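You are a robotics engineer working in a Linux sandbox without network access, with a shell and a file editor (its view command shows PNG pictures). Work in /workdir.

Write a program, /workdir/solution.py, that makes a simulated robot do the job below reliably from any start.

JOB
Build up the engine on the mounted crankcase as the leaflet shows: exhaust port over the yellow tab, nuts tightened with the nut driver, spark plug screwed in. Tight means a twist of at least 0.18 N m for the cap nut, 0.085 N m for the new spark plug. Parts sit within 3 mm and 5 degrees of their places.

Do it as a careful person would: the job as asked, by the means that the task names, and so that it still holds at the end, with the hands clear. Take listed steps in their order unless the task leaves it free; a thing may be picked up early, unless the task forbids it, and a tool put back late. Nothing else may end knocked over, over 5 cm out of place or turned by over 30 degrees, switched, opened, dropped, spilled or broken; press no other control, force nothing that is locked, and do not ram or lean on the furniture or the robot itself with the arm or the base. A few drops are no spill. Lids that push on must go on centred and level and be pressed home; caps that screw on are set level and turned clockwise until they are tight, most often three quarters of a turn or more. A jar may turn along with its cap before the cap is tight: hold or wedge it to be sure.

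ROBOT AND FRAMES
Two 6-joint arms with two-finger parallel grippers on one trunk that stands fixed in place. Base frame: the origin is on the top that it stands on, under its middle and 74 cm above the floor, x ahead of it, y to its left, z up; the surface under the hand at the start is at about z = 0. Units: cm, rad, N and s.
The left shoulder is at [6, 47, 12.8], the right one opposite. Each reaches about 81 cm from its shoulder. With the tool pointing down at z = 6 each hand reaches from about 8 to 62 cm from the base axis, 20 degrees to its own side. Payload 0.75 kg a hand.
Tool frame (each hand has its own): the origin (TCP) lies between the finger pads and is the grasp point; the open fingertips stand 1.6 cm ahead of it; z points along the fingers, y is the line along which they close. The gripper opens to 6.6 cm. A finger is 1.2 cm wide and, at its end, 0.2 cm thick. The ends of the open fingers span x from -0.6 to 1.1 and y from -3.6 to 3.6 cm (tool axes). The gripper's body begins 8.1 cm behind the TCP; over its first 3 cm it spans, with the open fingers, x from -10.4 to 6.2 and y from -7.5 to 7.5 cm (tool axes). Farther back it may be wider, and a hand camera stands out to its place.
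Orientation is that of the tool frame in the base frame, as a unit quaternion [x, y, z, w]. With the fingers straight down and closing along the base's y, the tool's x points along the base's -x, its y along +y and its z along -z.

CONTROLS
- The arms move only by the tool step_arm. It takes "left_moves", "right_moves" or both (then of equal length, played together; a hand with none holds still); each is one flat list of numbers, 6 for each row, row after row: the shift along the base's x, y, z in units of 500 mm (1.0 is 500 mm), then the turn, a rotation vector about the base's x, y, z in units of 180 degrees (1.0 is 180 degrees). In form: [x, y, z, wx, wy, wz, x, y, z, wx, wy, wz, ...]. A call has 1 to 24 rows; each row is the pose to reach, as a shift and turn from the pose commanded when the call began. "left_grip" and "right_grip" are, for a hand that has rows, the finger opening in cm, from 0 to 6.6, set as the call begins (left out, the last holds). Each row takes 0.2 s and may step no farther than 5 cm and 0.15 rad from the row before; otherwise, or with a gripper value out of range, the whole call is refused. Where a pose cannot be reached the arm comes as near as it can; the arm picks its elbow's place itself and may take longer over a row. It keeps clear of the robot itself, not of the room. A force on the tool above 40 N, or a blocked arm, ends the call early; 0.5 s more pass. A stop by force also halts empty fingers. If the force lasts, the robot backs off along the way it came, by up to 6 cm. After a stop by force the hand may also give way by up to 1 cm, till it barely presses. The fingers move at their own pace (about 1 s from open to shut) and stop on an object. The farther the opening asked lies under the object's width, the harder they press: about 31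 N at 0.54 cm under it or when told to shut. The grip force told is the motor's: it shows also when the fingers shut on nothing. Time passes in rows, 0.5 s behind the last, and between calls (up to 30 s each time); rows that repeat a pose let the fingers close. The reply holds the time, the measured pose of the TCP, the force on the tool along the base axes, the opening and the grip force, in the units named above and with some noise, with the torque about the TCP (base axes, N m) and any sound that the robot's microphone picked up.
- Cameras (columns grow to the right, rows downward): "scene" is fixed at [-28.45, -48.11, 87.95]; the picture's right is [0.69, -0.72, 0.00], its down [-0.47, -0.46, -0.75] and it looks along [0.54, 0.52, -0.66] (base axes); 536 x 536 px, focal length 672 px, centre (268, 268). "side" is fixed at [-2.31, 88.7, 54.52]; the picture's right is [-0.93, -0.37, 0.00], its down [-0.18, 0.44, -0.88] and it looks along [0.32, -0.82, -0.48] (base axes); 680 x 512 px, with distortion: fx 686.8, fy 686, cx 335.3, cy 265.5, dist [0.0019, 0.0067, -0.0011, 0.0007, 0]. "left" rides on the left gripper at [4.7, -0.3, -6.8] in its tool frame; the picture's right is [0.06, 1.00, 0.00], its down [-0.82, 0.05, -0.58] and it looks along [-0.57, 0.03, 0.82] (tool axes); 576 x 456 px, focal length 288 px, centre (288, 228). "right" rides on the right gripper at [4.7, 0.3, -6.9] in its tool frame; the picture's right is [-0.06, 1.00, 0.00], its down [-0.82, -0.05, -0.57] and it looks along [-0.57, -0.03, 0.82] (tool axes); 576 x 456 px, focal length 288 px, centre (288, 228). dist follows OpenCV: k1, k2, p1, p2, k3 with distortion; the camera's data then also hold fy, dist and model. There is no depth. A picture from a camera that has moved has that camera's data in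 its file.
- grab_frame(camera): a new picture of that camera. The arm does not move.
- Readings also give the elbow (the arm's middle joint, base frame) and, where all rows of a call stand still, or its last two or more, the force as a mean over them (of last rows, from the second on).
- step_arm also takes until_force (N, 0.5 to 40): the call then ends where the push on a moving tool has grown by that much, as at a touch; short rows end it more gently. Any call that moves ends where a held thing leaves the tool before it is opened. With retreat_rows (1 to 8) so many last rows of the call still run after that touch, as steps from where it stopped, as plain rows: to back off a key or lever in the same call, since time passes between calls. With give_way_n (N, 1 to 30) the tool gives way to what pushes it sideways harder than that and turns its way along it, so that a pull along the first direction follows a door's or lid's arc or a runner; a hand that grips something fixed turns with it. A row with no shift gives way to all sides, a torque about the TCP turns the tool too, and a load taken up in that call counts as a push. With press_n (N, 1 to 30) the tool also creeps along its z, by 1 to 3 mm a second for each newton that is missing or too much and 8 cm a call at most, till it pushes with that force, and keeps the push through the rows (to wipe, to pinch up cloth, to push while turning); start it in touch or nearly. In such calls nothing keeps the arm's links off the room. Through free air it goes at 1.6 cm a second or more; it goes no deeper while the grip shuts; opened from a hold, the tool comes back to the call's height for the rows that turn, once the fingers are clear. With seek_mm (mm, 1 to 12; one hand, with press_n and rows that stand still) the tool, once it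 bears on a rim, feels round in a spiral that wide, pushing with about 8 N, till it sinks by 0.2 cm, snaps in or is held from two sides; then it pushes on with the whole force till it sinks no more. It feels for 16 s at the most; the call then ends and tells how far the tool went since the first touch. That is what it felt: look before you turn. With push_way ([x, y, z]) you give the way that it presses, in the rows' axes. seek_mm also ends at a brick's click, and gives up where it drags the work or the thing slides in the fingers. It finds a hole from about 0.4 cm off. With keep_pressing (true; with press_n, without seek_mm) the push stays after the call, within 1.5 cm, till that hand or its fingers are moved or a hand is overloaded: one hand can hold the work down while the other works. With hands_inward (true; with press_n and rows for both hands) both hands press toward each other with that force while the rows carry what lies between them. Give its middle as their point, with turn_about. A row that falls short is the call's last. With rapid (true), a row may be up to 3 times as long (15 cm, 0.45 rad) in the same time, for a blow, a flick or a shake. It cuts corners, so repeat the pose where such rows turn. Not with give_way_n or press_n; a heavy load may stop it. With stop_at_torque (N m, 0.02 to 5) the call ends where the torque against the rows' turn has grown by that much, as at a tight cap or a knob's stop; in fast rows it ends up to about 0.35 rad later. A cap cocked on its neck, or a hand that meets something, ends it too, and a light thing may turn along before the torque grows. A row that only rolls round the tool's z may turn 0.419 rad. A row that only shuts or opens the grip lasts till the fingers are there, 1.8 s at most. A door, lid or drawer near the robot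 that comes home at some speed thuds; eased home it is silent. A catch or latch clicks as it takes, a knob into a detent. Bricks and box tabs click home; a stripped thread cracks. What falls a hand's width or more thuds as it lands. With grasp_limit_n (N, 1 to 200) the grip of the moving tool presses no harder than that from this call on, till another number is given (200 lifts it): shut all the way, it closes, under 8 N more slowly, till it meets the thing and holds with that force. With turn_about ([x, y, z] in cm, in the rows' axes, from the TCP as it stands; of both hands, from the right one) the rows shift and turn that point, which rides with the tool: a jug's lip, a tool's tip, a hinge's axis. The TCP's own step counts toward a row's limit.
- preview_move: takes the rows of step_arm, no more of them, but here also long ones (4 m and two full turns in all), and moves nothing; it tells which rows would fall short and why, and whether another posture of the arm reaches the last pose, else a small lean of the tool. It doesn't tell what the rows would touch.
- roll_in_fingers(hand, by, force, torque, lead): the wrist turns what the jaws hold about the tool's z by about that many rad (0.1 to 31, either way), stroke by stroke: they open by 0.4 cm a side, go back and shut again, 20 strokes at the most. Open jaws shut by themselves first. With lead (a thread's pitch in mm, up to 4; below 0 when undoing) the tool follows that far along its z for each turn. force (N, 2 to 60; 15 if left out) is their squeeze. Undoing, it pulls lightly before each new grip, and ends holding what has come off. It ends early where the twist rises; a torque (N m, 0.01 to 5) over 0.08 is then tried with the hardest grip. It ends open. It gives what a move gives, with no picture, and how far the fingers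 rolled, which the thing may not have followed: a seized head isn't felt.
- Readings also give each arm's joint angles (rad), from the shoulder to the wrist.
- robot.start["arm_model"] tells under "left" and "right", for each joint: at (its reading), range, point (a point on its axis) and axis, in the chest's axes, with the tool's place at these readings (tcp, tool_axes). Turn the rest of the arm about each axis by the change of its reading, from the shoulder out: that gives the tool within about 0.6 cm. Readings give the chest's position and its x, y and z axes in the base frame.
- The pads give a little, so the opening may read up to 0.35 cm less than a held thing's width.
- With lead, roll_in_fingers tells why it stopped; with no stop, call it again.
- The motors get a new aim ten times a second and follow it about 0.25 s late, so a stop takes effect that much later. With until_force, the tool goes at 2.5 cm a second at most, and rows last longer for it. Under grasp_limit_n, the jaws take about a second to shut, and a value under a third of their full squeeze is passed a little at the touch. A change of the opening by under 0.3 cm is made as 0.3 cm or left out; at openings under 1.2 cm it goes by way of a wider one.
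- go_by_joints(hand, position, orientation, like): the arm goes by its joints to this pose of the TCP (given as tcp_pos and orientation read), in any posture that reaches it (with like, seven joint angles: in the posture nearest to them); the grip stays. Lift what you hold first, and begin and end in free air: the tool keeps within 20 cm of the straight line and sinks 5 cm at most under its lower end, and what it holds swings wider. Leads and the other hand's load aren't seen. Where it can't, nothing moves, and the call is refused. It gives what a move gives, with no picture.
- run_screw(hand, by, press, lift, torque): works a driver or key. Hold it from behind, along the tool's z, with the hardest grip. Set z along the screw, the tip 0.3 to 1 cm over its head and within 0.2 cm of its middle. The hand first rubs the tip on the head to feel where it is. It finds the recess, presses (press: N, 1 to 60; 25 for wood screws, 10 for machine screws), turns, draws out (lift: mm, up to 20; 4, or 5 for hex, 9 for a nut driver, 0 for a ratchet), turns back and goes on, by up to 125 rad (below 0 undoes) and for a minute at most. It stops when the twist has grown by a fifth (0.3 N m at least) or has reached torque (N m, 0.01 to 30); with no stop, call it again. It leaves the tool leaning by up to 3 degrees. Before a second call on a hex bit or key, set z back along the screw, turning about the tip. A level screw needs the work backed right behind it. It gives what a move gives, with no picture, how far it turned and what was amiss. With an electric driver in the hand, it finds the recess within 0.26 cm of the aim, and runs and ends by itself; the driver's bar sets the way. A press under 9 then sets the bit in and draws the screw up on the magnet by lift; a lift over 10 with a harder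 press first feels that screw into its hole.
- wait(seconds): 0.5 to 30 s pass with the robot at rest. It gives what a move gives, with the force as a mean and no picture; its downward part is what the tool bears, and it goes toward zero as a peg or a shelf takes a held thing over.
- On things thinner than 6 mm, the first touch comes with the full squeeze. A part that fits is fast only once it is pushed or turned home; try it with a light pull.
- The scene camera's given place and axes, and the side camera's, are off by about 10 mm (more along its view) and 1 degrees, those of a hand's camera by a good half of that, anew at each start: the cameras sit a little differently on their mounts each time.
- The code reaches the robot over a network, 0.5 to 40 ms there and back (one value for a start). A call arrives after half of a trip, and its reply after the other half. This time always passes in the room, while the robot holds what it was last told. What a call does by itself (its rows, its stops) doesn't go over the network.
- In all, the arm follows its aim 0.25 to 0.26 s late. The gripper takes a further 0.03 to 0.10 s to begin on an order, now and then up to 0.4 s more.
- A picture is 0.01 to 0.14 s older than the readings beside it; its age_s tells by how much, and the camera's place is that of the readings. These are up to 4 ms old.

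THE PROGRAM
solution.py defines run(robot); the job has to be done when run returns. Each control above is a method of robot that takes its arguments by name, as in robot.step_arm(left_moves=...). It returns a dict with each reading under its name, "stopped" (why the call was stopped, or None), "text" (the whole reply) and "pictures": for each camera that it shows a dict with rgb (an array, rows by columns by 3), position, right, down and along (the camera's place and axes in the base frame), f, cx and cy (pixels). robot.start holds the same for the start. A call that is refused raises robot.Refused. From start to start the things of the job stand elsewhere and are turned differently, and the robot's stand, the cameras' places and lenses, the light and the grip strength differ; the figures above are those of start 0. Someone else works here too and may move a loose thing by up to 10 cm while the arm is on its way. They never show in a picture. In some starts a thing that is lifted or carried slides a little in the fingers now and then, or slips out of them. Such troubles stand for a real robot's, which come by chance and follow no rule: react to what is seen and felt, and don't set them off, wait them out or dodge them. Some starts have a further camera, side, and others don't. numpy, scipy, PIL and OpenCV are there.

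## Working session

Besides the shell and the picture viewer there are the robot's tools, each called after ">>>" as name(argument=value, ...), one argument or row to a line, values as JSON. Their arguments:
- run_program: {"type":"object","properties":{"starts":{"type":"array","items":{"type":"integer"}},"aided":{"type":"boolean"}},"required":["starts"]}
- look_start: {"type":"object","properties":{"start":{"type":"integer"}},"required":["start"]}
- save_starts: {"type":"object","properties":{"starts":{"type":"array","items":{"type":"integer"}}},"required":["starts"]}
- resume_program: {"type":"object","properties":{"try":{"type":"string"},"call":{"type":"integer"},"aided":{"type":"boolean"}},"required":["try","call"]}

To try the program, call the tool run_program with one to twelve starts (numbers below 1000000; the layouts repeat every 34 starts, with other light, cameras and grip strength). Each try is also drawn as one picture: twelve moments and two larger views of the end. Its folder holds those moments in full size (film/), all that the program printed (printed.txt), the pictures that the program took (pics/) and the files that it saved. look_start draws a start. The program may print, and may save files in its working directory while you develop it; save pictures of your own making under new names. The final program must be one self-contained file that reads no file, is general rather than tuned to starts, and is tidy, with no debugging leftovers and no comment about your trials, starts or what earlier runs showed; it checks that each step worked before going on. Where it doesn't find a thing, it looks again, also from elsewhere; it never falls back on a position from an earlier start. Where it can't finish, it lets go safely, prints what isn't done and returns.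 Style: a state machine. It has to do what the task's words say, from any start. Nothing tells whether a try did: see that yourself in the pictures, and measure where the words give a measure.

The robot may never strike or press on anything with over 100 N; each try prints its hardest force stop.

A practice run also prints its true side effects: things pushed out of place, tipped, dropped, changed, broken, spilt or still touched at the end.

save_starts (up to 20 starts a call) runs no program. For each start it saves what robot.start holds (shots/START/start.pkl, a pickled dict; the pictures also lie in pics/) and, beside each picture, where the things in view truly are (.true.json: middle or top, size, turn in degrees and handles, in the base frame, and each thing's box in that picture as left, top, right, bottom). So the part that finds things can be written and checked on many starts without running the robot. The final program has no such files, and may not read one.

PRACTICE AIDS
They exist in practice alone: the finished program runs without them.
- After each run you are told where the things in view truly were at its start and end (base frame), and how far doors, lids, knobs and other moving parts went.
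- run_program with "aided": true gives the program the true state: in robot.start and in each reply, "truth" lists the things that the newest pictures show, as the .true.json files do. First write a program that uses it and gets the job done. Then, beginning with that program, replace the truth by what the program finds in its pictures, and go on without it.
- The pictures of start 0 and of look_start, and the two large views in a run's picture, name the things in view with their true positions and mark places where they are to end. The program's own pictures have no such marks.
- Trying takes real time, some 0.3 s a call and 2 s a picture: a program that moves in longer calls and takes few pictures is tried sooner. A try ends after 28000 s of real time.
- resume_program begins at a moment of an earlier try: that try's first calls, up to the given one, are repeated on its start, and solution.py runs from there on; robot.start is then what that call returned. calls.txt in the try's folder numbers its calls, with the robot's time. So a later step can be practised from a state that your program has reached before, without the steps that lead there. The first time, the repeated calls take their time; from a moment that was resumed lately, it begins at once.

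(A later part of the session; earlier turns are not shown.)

```bash
cd /workdir; cat src/l_hands*
```

```text
# ----------------------------------------------------------------------------- handling things

STUD_END = Shape(turned((0.345, NUT_SEAT - STUD_TOP), (0.335, 0)), gap=0.08)
SIXTH, MOST_TURNS, WRIST_FRICTION, TOUCH = np.pi / 3, 9, 0.1, 0.35


class Strokes:
    """A hand at the plug, or at the driver that stands on a nut. Angles count clockwise from where strokes begin."""

    def __init__(self, arm, first, span, grasp, thing):
        self.arm, self.first, self.span, self.grasp = arm, first, span, grasp
        self.opening, self.origin = thing.opening(grasp), first @ grasp.tool.inv()
        self.pace = 0.4 if first.R[2, 2] < -0.99 else 0.22

    def hand(self, angle):
        return about(self.origin.p, -angle) @ self.first

    def angle_of(self, pose):
        return wrap(self.origin.yaw - pose.yaw - self.span / 2) + self.span / 2

    @property
    def held(self):
        return self.arm.tool @ self.grasp.tool.inv()

    @property
    def angle(self):
        return self.angle_of(self.held)

    def turn_to(self, angle, pace, **options):
        return self.arm.twist(self.hand(self.angle), self.origin.p, angle - self.angle, pace, **options)

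    def go_to(self, angle):
        """Opens the fingers and takes them round the thing."""
        if self.turn_to(angle, self.pace, grip=self.opening, wait=2):
            raise Trouble("the %s hand was stopped between two strokes" % self.arm.side)

    def stroke(self, torque):
        """Turns the thing with a light grip. Returns whether the torque has ended the stroke."""
        stopped = self.turn_to(self.span, self.pace, grip=0, wait=3, grasp_limit_n=12, stop_at_torque=torque)
        trace("stroke", self.angle / DEG, self.hand(self.angle).to(self.arm.tool)[:3], self.arm.width, self.arm.torque, self.arm.force)
        if abs(self.arm.width - self.grasp.width) > 0.5:
            raise Trouble("the fingers lost what they were turning")
        return bool(stopped)

    def tighten(self, torque):
        """Grips anew and hard, and turns by small steps. Returns whether the torque has been reached."""
        arm, begin = self.arm, self.angle
        begin -= SIXTH * (begin > max(self.span - 30 * DEG, SIXTH))
        arm.set_grip(self.opening)
        arm.anchor()
        self.turn_to(begin, 0.14)
        arm.lower(self.hand(begin), TIP, 0.08)
        arm.set_grip(0, 200)
        for angle in begin + np.arange(2, 31, 2) * DEG:
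            if arm.follow([arm.joints_for(self.hand(angle))], rest=1):
                raise Trouble("the %s hand was stopped as it tightened" % arm.side)
            trace("tighten", (angle - begin) / DEG, "lag", (angle - self.angle) / DEG, "M", arm.torque, arm.width, arm.force)
            if arm.torque > torque:
                arm.glide(self.hand(self.angle - 1.5 * DEG))
                return True
        return False


class Hands(Lookout):
    """Takes things, puts them in their places, and screws them home."""

    def __init__(self, robot):
        super().__init__(robot)
        self.around, self.tried = None, []

    def planner(self, thing):
        return Planner(self.scene, self.arms, thing, self.tried)

    # taking and letting go

    def hover_over(self, arm, thing, tool, opening):
        """Brings the open hand over a thing, and measures the thing from there."""
        self.travel(arm, over(arm, tool, self.scene.rise_over(thing, tool) + HOVER), opening)
        if not self.confirm(thing, [arm.look()], tilt=0.02, least=0.3 if thing.small and thing.pose.p[2] < DECK else 0.42):
            raise Trouble("the %s is not where it was" % thing.name)

    def reach_round(self, arm, thing, tool, opening):
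        """Lowers the open fingers round a thing."""
        self.around = arm, thing, opening
        rise = self.scene.rise_over(thing, tool)
        heights = [rise + HOVER, rise + 0.5] + [rise / 2] * int(1.4 < rise < 5) + [0]
        for start, end in zip(heights, heights[1:]):
            *via, pose = shaft(arm, tool, start, end)
            arm.lower(pose, TIP, thing.grip.slack / 6 if end else 0.12, via)

    def let_go(self):
        """Opens the fingers that are round a thing, and raises them."""
        (arm, thing, opening), self.around, self.hold = self.around, None, None
        tool = arm.tool
        arm.set_grip(opening, 200)
        rise = self.scene.rise_over(thing, tool) + HOVER
        if rise > 0:
            *via, pose = shaft(arm, tool, 0, rise, 0.8)
            arm.lift(pose, 1.2, via)

    def take(self, thing, arm, grasp):
        self.tried.append(thing.pose @ grasp.tool)
        self.hover_over(arm, thing, thing.pose @ grasp.tool, thing.opening(grasp))
        tool = thing.pose @ grasp.tool
        self.reach_round(arm, thing, tool, thing.opening(grasp))
        if thing in self.scene.gaskets and grasp.tool(TIP)[2] > -0.3:
            arm.feel_down(tool.raised(-TOUCH))
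        arm.set_grip(0, thing.grip.squeeze)
        trace("gripped", arm.width, grasp.width, arm.tool.to(tool)[:3], arm.force)
        if not thing.grip.widths[0] - 0.4 < arm.width < grasp.width + 0.15:
            raise Trouble("the fingers did not close on the %s as they should" % thing.name)
        self.hold = Hold(arm, thing)
        self.lift_out(LEAST_LIFT)

    def lift_out(self, least=0.0):
        """Lifts the held thing straight up till it is free."""
        hold = self.hold
        for attempt in range(4):
            height = max(self.scene.lift_for(hold.thing, hold.where), 0 if attempt else least)
            if attempt and height < 0.7:
                return
            if height > 0.2:
                hold.arm.lift(hold.arm.tool.raised(height), 0.7)
            self.check_hold()

    def still_holds(self):
        return self.hold is not None and self.hold.arm.width > self.hold.thing.grip.widths[0] - 0.45

    def check_hold(self, hidden=None):
        """Measures how the held thing lies in the fingers, leaving out hidden points. Returns the view, with that thing masked."""
        hold, thing = self.hold, self.hold.thing
        if not self.still_holds():
            raise Trouble("the %s slipped out of the fingers" % thing.name)
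        view = hold.arm.look()
        if hidden is not None:
            view.paint(view.free, hidden, 0)
        hold.measure(view)
        view.paint(view.free, (view.tool @ hold.pose)(thing.points), 0)
        return view

    # putting

    def put(self, place):
        """Carries the held thing to a place, sets it in and lets go. Returns the arm."""
        hold, arm, thing = self.hold, self.hold.arm, self.hold.thing
        for attempt in range(4):
            planned, view = self.carry(place)
            seat = self.sight(place, planned, view)
            for height in (1.0, 0.45):
                self.poise(seat, place.depth + height, 0.05 if place.depth else 0.2)
            if place.entry(self, place, seat, attempt) if place.entry else self.slide_home(place, seat):
                thing.pose = upright(planned.p, hold.where.yaw) if place.entry and thing.turns == 6 else planned
                trace("released", seat.to(hold.where)[:3])
                self.let_go()
                return arm
            arm.lift(hold.tool_for(seat, place.depth + HOVER), 0.5)
        raise Trouble("the %s does not go into its place" % thing.name)

    def carry(self, place):
        """Brings the held thing over a seat of the place. Returns that seat, and a view from there."""
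        hold, planner, height = self.hold, self.planner(self.hold.thing), place.depth + HOVER
        for _ in range(3):
            cost, seat = planner.best_seat(hold.arm, hold.grasp, place)
            if cost == np.inf:
                break
            trace("carry", cost)
            self.travel(hold.arm, hold.tool_for(seat, height))
            view = self.check_hold()
            if planner.putting(hold.arm, hold.grasp, place, seat) < cost + 2 and norm(seat.raised(height).to(hold.where)[:3]) < 1.5:
                return seat, view
        raise Trouble("the %s can't be put in its place as it is held" % hold.thing.name)

    def sight(self, place, seat, view):
        """Where a seat is for the hand that took the view."""
        scene = self.scene
        if place.base is None:
            return seat
        if place.base is scene.stand:
            before = scene.stand.pose
            if not self.confirm(scene.stand, [view], 0.5):
                scene.follow_supports(Chart([view], before.p[:2] - 15, before.p[:2] + 15, 0.12))
                raise Trouble("the driver's stand is not where it was")
            return scene.stand.pose @ before.inv() @ seat
        error = self.engine_error[view.arm.side]
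        if seat.p[2] > NUT_SEAT - 0.3:
            fit = fit_outline([view], scene.head.shape, error @ scene.head.pose, vec(0.15, 0.15, 0.1, 0.003, 0.003, 0.02))
            trace("head", (error @ scene.head.pose).to(fit.pose)[:3], (error @ scene.head.pose).to(fit.pose)[5] / DEG, fit.share, fit.count)
            if fit.share > 0.35 and fit.count > 40:
                error = fit.pose @ scene.head.pose.inv()
        seat = error @ seat
        if self.hold.thing in scene.nuts:
            end = upright(seat.p + (STUD_TOP - place.poses[0].p[2]) * Z)
            fit = fit_outline([view], STUD_END, end, vec(0.06, 0.06, 0.01, 0, 0, 0), (3, 2, 2))
            trace("stud", end.to(fit.pose)[:3], fit.share, fit.count)
            seat = seat.moved(end.to(fit.pose)[:3] * (fit.share > 0.5))
        if place.base in scene.nuts:
            fit = fit_outline([view], place.base.shape, seat, vec(0.1, 0.1, 0.03, 0, 0, 0.05), (4, 3, 2, 2))
            trace("nut", seat.to(fit.pose)[:3], seat.to(fit.pose)[5] / DEG, fit.share, fit.count)
            seat = seat.moved(seat.to(fit.pose)[:3] * (1, 1, 0) * (fit.share > 0.4))
        return seat

    def poise(self, seat, height, within=0.05):
        """Brings the held thing down to a height over its seat, and centres it."""
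        self.hold.arm.lower(self.hold.tool_for(seat, height), self.hold.pose.p, within)

    def probe(self, seat, height, step=0.3, **options):
        """Pushes the held thing down toward a height over its seat. Returns by how much it stays higher."""
        hold = self.hold
        hold.arm.feel_down(hold.tool_for(seat, height), step, **options)
        trace("probe", seat.to(hold.where)[:3], "asked", height, hold.arm.force)
        return hold.where.p[2] - seat.p[2] - height

    def slip_on(self, place, seat, attempt):
        """Sets the held thing on the studs, or into a wide hole; after two misses the hand feels round for the way in."""
        hold = self.hold
        if self.probe(seat, place.depth - 0.65) > 0.4 and attempt > 1:
            hold.arm.press(7, seek_mm=4)
            seat = seat.moved(seat.to(hold.where)[:3] * (1, 1, 0))
        if not hold.thing.small:
            self.check_hold()
        return hold.where.p[2] < seat.p[2] + place.depth - 0.3 and self.slide_home(place, seat, firmly=not hold.thing.small)

    def start_thread(self, place, seat, attempt):
        """Presses a nut lightly on its stud and turns it till it catches."""
        arm = self.hold.arm
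        tool = self.hold.tool_for(seat, self.probe(seat, -0.1) - 0.48)
        if arm.glide(tool, 0.3) or arm.twist(tool, seat.p, place.twist, 0.1, rest=1):
            arm.anchor()
        trace("entered", seat.to(self.hold.where)[:3], arm.force)
        return self.resists_pull()

    def resists_pull(self):
        """Tries with a light pull whether a thread has caught."""
        arm, low = self.hold.arm, self.hold.arm.tool
        for height, force in ((0.4, 13), (0.8, 11)):
            stopped = arm.glide(low.raised(height), 0.4, rest=1)
            trace("pulled", height, arm.tool.p[2] - low.p[2], arm.force, arm.width)
            if stopped or arm.force[2] < -force:
                break
            if arm.tool.p[2] - low.p[2] > 0.25:
                return False
        arm.anchor()
        return True

    def rub_in(self, seat, height, radius, twist):
        """Presses the held driver on a rim and rubs it round in a spiral, twisting to and fro, so that it drops in."""
        hold, path = self.hold, []
        self.probe(seat, height)
        for share in np.arange(1, 21) / 20:
            aside = radius * (0.25 + 0.75 * share) * min(1, (1 - share) / 0.15) * turn(4.4 * np.pi * share * Z) @ X
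            path.append(hold.arm.joints_for(hold.tool_for(seat.moved(aside, twist * np.sin(8 * np.pi * share) * Z), height)))
        if hold.arm.follow(path, rest=1, rapid=True):
            hold.arm.anchor()

    def engage(self, place, seat, attempt):
        """Works the driver's socket over a nut."""
        self.rub_in(seat, 0.77, 0.22 + 0.06 * attempt, (9 + 6 * attempt) * DEG)
        return self.probe(seat, 0.3) < 0.55 and self.probe(seat, 0.0) < 0.85 and self.stands_in(seat)

    def drop_in(self, place, seat, attempt):
        """Works the driver into the hole of its stand."""
        self.rub_in(seat, place.depth - 0.2, 0.4, 9 * DEG)
        hole = seat(np.r_[ring(1.2, -0.2), ring(1.2, place.depth)])
        return self.probe(seat, place.depth - 0.7) < 0.35 and self.slide_home(place, seat) and self.stands_in(seat, hole)

    def stands_in(self, seat, hidden=None):
        """Looks whether the held driver has really got down to its seat, and has not turned in the fingers."""
        self.check_hold(hidden)
        miss = seat.to(self.hold.where)
        trace("stands in", miss[:3], miss[3:] / DEG)
        return norm(miss[:2]) < 0.6 and miss[2] < 0.85 and self.hold.where.tilt < 7 * DEG

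    def slide_home(self, place, seat, firmly=False):
        """Guides the held thing down to its seat, if firmly then with a push where it sticks. Returns whether it got there."""
        hold, thin = self.hold, self.hold.thing in self.scene.gaskets
        last = max(seat.p[2] - hold.tool_for(seat, 0)(finger_points(0))[:, 2].min(), 0) if thin else -0.15
        for height in [*np.arange(place.depth - 1.8, last + 0.5, -1.3), last]:
            short = self.probe(seat, height, 0.5)
            if short > 0.3:
                short = self.probe(seat, height, 0.5, insist=True)
            if short > 0.45 and firmly:
                hold.arm.press(8, seek_mm=3)
                short = hold.where.p[2] - seat.p[2] - height
            if short > 0.5:
                return False
            hold.arm.settle(hold.tool_for(seat, height), hold.pose.p, 0.1 if thin else 0.25, tries=2)
        return True

    # screwing

    def screw(self, thing, seat, torque):
        """Turns the plug, or the driver that stands on a nut, down to its seat and tight. Returns the arm."""
        arm, first, span, grasp = self.planner(thing).strokes(seat)
        strokes = Strokes(arm, Pose(self.engine_error[arm.side](seat.p) - seat.p) @ first, span, grasp, thing)
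        rise = self.scene.rise_over(thing, first) + HOVER
        gate = min(np.linspace(0, span, 13), key=lambda angle: 0.1 * angle + max(
            strain(arm, pose) + 3 * pose.R[2, 2] for pose in shaft(arm, strokes.hand(angle), 0, rise, 2.5)))
        self.hover_over(arm, thing, strokes.hand(gate), strokes.opening)
        trace("standing", (thing.pose.p - strokes.origin.p), thing.pose.tilt / DEG, arm.side, span / DEG, np.arccos(-first.R[2, 2]) / DEG)
        self.reach_round(arm, thing, strokes.hand(gate), strokes.opening)
        flats, turned_by = strokes.angle_of(thing.pose), 0.0
        while turned_by < MOST_TURNS * 2 * np.pi:
            begin = wrap(flats - 26 * DEG, SIXTH) + 26 * DEG
            strokes.go_to(begin)
            tight = strokes.stroke(0.6 * torque) and strokes.tighten(1.25 * torque + WRIST_FRICTION)
            flats, turned_by = strokes.angle, turned_by + strokes.angle - begin
            if tight:
                trace("tight after", turned_by / DEG)
                thing.pose = upright(seat.p, strokes.held.yaw)
                strokes.go_to(gate)
                self.let_go()
                return arm
        raise Trouble("the %s does not get tight" % thing.name)
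```

```bash
cd /workdir; cat src/a_geo* src/b_arm*
```

```text
"""Builds up the blower engine: gaskets, barrel, head, cap nuts and spark plug.

Lengths are in cm and angles in rad. The arms' readings are off by some degrees, so the program first
calibrates both arms from hand-camera pictures; all planning is then done in that calibrated frame.
"""
import collections
import itertools

import cv2
import numpy as np
from scipy import ndimage
from scipy.sparse import csgraph
from scipy.spatial.transform import Rotation

# ----------------------------------------------------------------------------- geometry

X, Y, Z = np.eye(3)
DEG = np.pi / 180


def vec(*values):
    return np.array(values, float)


def norm(v):
    return np.linalg.norm(v, axis=-1)


def unit(v):
    return v / (norm(v)[..., None] + 1e-12)


def turn(w):
    """Rotation matrix of a rotation vector."""
    return cv2.Rodrigues(np.array(w, float))[0]


def turn_of(R):
    """Rotation vector of a rotation matrix."""
    return Rotation.from_matrix(R).as_rotvec()


def wrap(angle, period=2 * np.pi):
    return (angle + period / 2) % period - period / 2


def skew(v):
    return np.cross(np.eye(3), v[..., None, :])


class Pose:
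    """A rigid transform: position p and axes R (as columns)."""

    def __init__(self, p=(0, 0, 0), R=np.eye(3)):
        self.p, self.R = np.array(p, float), np.array(R, float)

    def __matmul__(self, other):
        return Pose(self(other.p), self.R @ other.R)

    def __call__(self, points):
        return np.asarray(points, float) @ self.R.T + self.p

    def local(self, points):
        return (np.asarray(points, float) - self.p) @ self.R

    def inv(self):
        return Pose(-self.p @ self.R, self.R.T)

    def moved(self, shift, rotation=(0, 0, 0)):
        """Shifted and turned about its own origin, along the parent's axes."""
        return Pose(self.p + shift, turn(rotation) @ self.R)

    def raised(self, height):
        return self.moved(height * Z)

    def to(self, other):
        """The shift and turn that lead to the other pose."""
        return np.r_[other.p - self.p, turn_of(other.R @ self.R.T)]

    @property
    def yaw(self):
        return np.arctan2(self.R[1, 0], self.R[0, 0])

    @property
    def tilt(self):
        return np.arccos(np.clip(self.R[2, 2], -1, 1))


def upright(p, yaw=0.0):
    return Pose(p, turn(yaw * Z))


def about(centre, angle, rise=0.0):
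    """A turn about the upright through a point."""
    return upright(centre + rise * Z, angle) @ Pose(-centre)


def axes_along(direction):
    """Axes whose z lies along a direction and whose y is level."""
    return turn(np.arctan2(direction[1], direction[0]) * Z) @ turn(np.arctan2(norm(direction[:2]), direction[2]) * Y)


def pointing_down(yaw, pitch=0.0, lean=0.0):
    """Tool axes with the fingers down; the camera is on the side opposite to yaw."""
    return turn(yaw * Z) @ turn(pitch * Y) @ turn(lean * X) @ np.diag([-1.0, 1.0, -1.0])


def box_points(low, high, gap=2.0):
    axes = [np.linspace(a, b, 2 + int((b - a) / gap)) for a, b in zip(low, high)]
    points = np.array(list(itertools.product(*axes)))
    return points[np.any((points == low) | (points == high), 1)]


def jacobian(function, x, step=1e-3):
    """How the pose function(x) shifts and turns with each element of x."""
    here = function(x)
    return np.array([here.to(function(x + step * e)) for e in np.eye(len(x))]).T / step


# ----------------------------------------------------------------------------- arms

UPPER_ARM, ELBOW_BEND, FOREARM, HAND = np.hypot(30, 6), np.arctan2(6, 30), 30.0, 19.97
# Plans keep within these limits; a move that has been begun may pass them by the leeway.
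JOINT_LOW = vec(-1.3, -1.75, 0.42, -2.95, 0.25, -2.92)
JOINT_HIGH = vec(2.2, 1.17, 3.0, 2.95, 2.13, 2.92)
LEEWAY = vec(0.04, 0.04, 0.12, 0.04, 0.04, 0.04)
# How far each joint trails its aim as it turns down or up: a constant, and a part for each link that gravity pulls on.
FRICTION_LAG = DEG * np.array([
    [(-0.2, 0, 0, 0), (-0.85, -1.6, -0.75, -0.35), (0.3, 0, -1.25, -0.34), (-0.15, 0, 0, 0), (-0.15, 0, 0, -0.13), (-0.17, 0, 0, 0)],
    [(0.14, 0, 0, 0), (0.35, -0.64, -0.2, -0.05), (0.45, 0, -0.45, -0.11), (0.2, 0, 0, 0), (0.19, 0, 0, -0.24), (0.2, 0, 0, 0)]])
OPEN = 6.6


class Trouble(Exception):
    """A step did not work out."""


class Arm:
    """One arm: its calibrated kinematics and its moves.

    q are joint angles as they are read. The calibration holds the joints' offsets (0:6), the shift and turn of
    the hand camera on its mount (6:12), and the shift and tilt of the arm's base (12:17).
    """

    def __init__(self, robot, side):
        self.robot, self.side = robot, side
        self.sign = -1 if side == "left" else 1
        self.shoulder = vec(6, -47 * self.sign, 12.8)
        self.calibration = np.zeros(17)
        self.bias = np.zeros(3)
        self.friction = FRICTION_LAG.copy()
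        self.take_readings(robot.start)
        self.aim = self.read
        self.mount = self.read.inv() @ camera_pose(robot.start["pictures"][side])

    # kinematics

    def links(self, q):
        """Elbow, wrist and tool pose of the ideal arm."""
        waist, slope = turn(self.sign * q[0] * Z), q[1] + q[2]
        elbow = self.shoulder + UPPER_ARM * waist @ vec(np.sin(q[1] + ELBOW_BEND), 0, np.cos(q[1] + ELBOW_BEND))
        fore = waist @ turn(slope * Y)
        wrist = elbow + FOREARM * fore[:, 2]
        R = fore @ turn(self.sign * q[3] * Z) @ turn(q[4] * Y) @ turn(self.sign * q[5] * Z)
        return elbow, wrist, Pose(wrist + HAND * R[:, 2], R)

    def ideal_pose(self, q):
        return self.links(q)[2]

    def ideal_joints(self, pose):
        wrist = pose.p - HAND * pose.R[:, 2] - self.shoulder
        waist = np.arctan2(wrist[1], wrist[0])
        cosine = np.clip((wrist @ wrist - UPPER_ARM ** 2 - FOREARM ** 2) / (2 * UPPER_ARM * FOREARM), -1, 1)
        bend = np.arccos(cosine)
        slope = np.arctan2(norm(wrist[:2]), wrist[2]) - np.arctan2(FOREARM * np.sin(bend), UPPER_ARM + FOREARM * cosine)
        M = (turn(waist * Z) @ turn((slope + bend) * Y)).T @ pose.R
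        return vec(self.sign * waist, slope - ELBOW_BEND, bend + ELBOW_BEND, self.sign * np.arctan2(M[1, 2], M[0, 2]),
                   np.arccos(np.clip(M[2, 2], -1, 1)), self.sign * np.arctan2(M[2, 1], -M[2, 0]))

    def base_error(self, calibration):
        R = turn(np.r_[calibration[15:17], 0])
        return Pose(self.shoulder + calibration[12:15] - R @ self.shoulder, R)

    def tool_at(self, q, calibration=None):
        c = self.calibration if calibration is None else calibration
        return self.base_error(c) @ self.ideal_pose(q + c[:6])

    def camera_on_tool(self, calibration=None):
        c = self.calibration if calibration is None else calibration
        return self.mount.moved(c[6:9], c[9:12])

    def camera_at(self, q, calibration=None):
        return self.tool_at(q, calibration) @ self.camera_on_tool(calibration)

    def joints_for(self, tool):
        return self.ideal_joints(self.base_error(self.calibration).inv() @ tool) - self.calibration[:6]

    def to_spare(self, tool):
        """How far each joint is from its limits at a pose."""
        q = self.joints_for(tool)
        return np.minimum(q - JOINT_LOW, JOINT_HIGH - q)

    def reaches(self, tool, margin=0.0):
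        return bool(np.all(self.to_spare(tool) > margin))

    def lag_band(self, q):
        """The lags between which friction holds each joint still."""
        hand = turn((q[1] + q[2]) * Y) @ turn(q[3] * Z) @ turn(q[4] * Y)
        return self.friction @ vec(1, np.sin(q[1] + ELBOW_BEND), np.sin(q[1] + q[2]), hand[0, 2])

    @property
    def tool(self):
        return self.tool_at(self.q)

    # readings

    def take_readings(self, reply):
        """The joint readings give the better orientation, the pose reading the better position."""
        angles = np.array(reply[self.side + "_joint angles"], float)[[0, 1, 3, 4, 5, 6]]
        self.read = Pose(reply[self.side + "_tcp_pos"] + self.bias, self.ideal_pose(angles).R)
        self.q = self.ideal_joints(self.read)
        self.width = reply[self.side + "_width"]
        self.torque = reply[self.side + "_moment"][2]
        self.force = np.array(reply[self.side + "_wrist_force"], float)
        self.reply = reply

    def learn_bias(self, views):
        """Parts the camera's given place on the tool from a constant offset in the pose readings."""
        rates = np.concatenate([np.c_[view.read.R, np.eye(3)] for view in views])
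        found = np.linalg.lstsq(rates, np.concatenate([view.given.p - view.read.p for view in views]), rcond=None)[0]
        self.mount = Pose(found[:3], Rotation.from_matrix([view.read.R.T @ view.given.R for view in views]).mean().as_matrix())
        self.aim, self.bias = self.aim.moved(found[3:] - self.bias), found[3:]
        self.take_readings(self.reply)

    def call(self, control, **arguments):
        """Calls a control that leaves the arm's aim where the arm ends."""
        self.take_readings(getattr(self.robot, control)(**arguments))
        return self.reply

    def look(self):
        return View(self, self.robot.grab_frame(camera=self.side)["pictures"][self.side])

    # moves

    def play(self, aims, grip=None, **options):
        """Plays ideal tool poses as rows. Returns why the arm was stopped, or None."""
        for first in range(0, len(aims), 20):
            chunk = aims[first:first + 20]
            rows = np.array([self.aim.to(aim) for aim in chunk]) / vec(50, 50, 50, np.pi, np.pi, np.pi)
            arguments = {self.side + "_moves": rows.ravel().tolist(), **options}
            if grip is not None and first == 0:
                arguments[self.side + "_grip"] = float(np.clip(grip, 0, OPEN))
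            stopped = self.call("step_arm", **arguments)["stopped"]
            self.aim = self.read if stopped else chunk[-1]
            if stopped:
                return stopped
        return None

    def follow(self, path, grip=None, insist=False, wait=0, rest=0, **options):
        """Runs through joint angles, each joint aimed ahead by the lag that its friction causes."""
        lag = self.ideal_joints(self.aim) - self.q
        beyond = (lag - np.clip(lag, *self.lag_band(self.q))) * insist
        aims, last = [self.aim], self.q
        for q in path:
            low, high = self.lag_band(q) + (np.minimum(beyond, 0), np.maximum(beyond, 0))
            lag, last = np.clip(lag + 10 * (q - last), low, high), q
            aims += steps_between(aims[-1], self.ideal_pose(q + lag), 4.9, 0.44 if options.get("rapid") else 0.147)
        stretched = bool(last[2] < 0.65)
        return self.play(aims[:1] * wait + aims[1:] + aims[-1:] * max(rest, stretched), grip, **options)

    def swing(self, tool, grip=None, pace=1.0):
        """Goes to a pose by the joints, through free air."""
        start, goal = self.q, self.joints_for(tool)
        fine = np.linspace(start, goal, 61)
        poses = [self.ideal_pose(q) for q in fine]
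        effort = np.r_[0, np.cumsum([max(norm(d[:3]) / 4.2, norm(d[3:]) / 0.135) + 1e-6
                                     for d in (a.to(b) for a, b in zip(poses, poses[1:]))])] / pace
        count = int(np.ceil(effort[-1]))
        marks = np.r_[np.linspace(0, 1, count + 1)[1:-1], 1 - 0.35 / count, 1] * effort[-1]
        path = [start + (goal - start) * s for s in np.interp(marks, effort, np.linspace(0, 1, 61))]
        if self.follow(path, grip, rest=1):
            raise Trouble("the %s arm was stopped on its way" % self.side)
        lag = self.ideal_joints(self.aim) - self.q
        for j in np.flatnonzero(abs(goal - start) > 3 * DEG):
            way = int(goal[j] > start[j])
            self.friction[way, j, 0] += 0.12 * np.clip(lag[j] - self.lag_band(self.q)[way, j], -0.6 * DEG, 0.6 * DEG)
        self.regain()

    def glide(self, tool, step=1.5, via=(), **options):
        """Goes to a pose in straight lines. Returns why the arm was stopped, or None."""
        corners = [self.tool, *via, tool]
        return self.follow([self.joints_for(pose) for start, end in zip(corners, corners[1:])
                            for pose in steps_between(start, end, step, 0.12)], **options)

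    def lift(self, tool, step, via=()):
        """Glides up to a pose in free air."""
        if self.glide(tool, step, via):
            raise Trouble("the %s hand was stopped on its way up" % self.side)
        self.regain()

    def feel_down(self, tool, step=0.3, **options):
        """Glides toward a pose that may lie beyond a touch."""
        if self.glide(tool, step, rest=1, **options):
            self.anchor()

    def settle(self, tool, point, within=0.1, tries=4):
        """Nudges the joints, the light ones by preference, till a point of the tool is over its place."""
        tip, scale = Pose(point), vec(within, within, 0.2, 1.2 * DEG, 1.2 * DEG, 0.6 * DEG)
        for attempt in range(tries + 1):
            miss = (self.tool @ tip).to(tool @ tip)
            trace("   miss", miss[:3], miss[3:] / DEG)
            if (norm(miss[:2]) < within * (1 + 0.15 * attempt) and abs(miss[5]) < 1.0 * DEG) or attempt == tries:
                return
            J, wanted = jacobian(lambda q: self.tool_at(q) @ tip, self.q) / scale[:, None], miss * (1, 1, 0, 1, 1, 1) / scale
            for free in ([0, 3, 4, 5], [0, 2, 3, 4, 5], [0, 1, 2, 3, 4, 5]):
                change = np.zeros(6)
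                change[free] = np.linalg.lstsq(J[:, free], wanted, rcond=None)[0]
                if norm(J @ change - wanted) < 1.1:
                    break
            self.follow([self.q + np.where(abs(change) > 0.04 * DEG, change, 0)], insist=True, rest=1)

    def lower(self, tool, point, within, via=()):
        """Glides down to a pose, insists if a point of the tool stays too high, and centres that point."""
        for insist in (False, True, True):
            if self.tool(point)[2] - tool(point)[2] > 0.1 and self.glide(tool, 0.55, () if insist else via, insist=insist):
                raise Trouble("the %s hand met something on its way down" % self.side)
        self.regain()
        self.settle(tool, point, within)

    def twist(self, tool, centre, angle, step=0.14, sink=0.0, **options):
        """Turns the hand from a pose, clockwise about the upright through a point; it eases in and out."""
        count = max(1, int(np.ceil(abs(angle) / step)))
        shares = np.linspace(0, 1, count + 1)[1:]
        if count > 1 and step > 0.15:
            shares = np.r_[0.35 / count, (shares[:-1] + shares[1:]) / 2 - 0.15 / count, 1 - 0.25 / count, 1]
        path = [self.joints_for(about(centre, -share * angle, -share * sink) @ tool) for share in shares]
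        return self.follow(path, **options, **({"rapid": True} if step > 0.15 else {}))

    def press(self, force, **options):
        """Creeps down till it pushes with the force."""
        self.play([self.aim] * 2, press_n=force, push_way=[0, 0, -1], **options)
        self.anchor()

    def anchor(self):
        """Makes the arm's aim known again after a stop, or a control that moved it by itself."""
        aim, before = self.ideal_pose(self.q + self.lag_band(self.q).mean(0)), self.tool
        self.call("go_by_joints", hand=self.side, position=(aim.p - self.bias).tolist(),
                  orientation=Rotation.from_matrix(aim.R).as_quat().tolist(), like=list(self.reply[self.side + "_joint angles"]))
        self.aim = aim
        trace("   anchor", before.to(self.tool)[:3], before.to(self.tool)[3:] / DEG)

    def regain(self):
        """Anchors the aim if the arm stands farther from it than friction explains."""
        lag = self.ideal_joints(self.aim) - self.q
        if abs(lag - np.clip(lag, *self.lag_band(self.q))).max() > 1.1 * DEG:
            trace("   regain", (lag - np.clip(lag, *self.lag_band(self.q))) / DEG)
            self.anchor()

    def set_grip(self, width, force=None):
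        options = {} if force is None else {"grasp_limit_n": force}
        self.play([self.aim] * (1 if force is None else 5), width, **options)


def steps_between(start, goal, shift, angle):
    """Poses on the straight way to the goal, no farther apart than given."""
    way = start.to(goal)
    count = max(1, int(np.ceil(max(norm(way[:3]) / shift, norm(way[3:]) / angle))))
    return [start.moved(way[:3] * k / count, way[3:] * k / count) for k in range(1, count + 1)]
```

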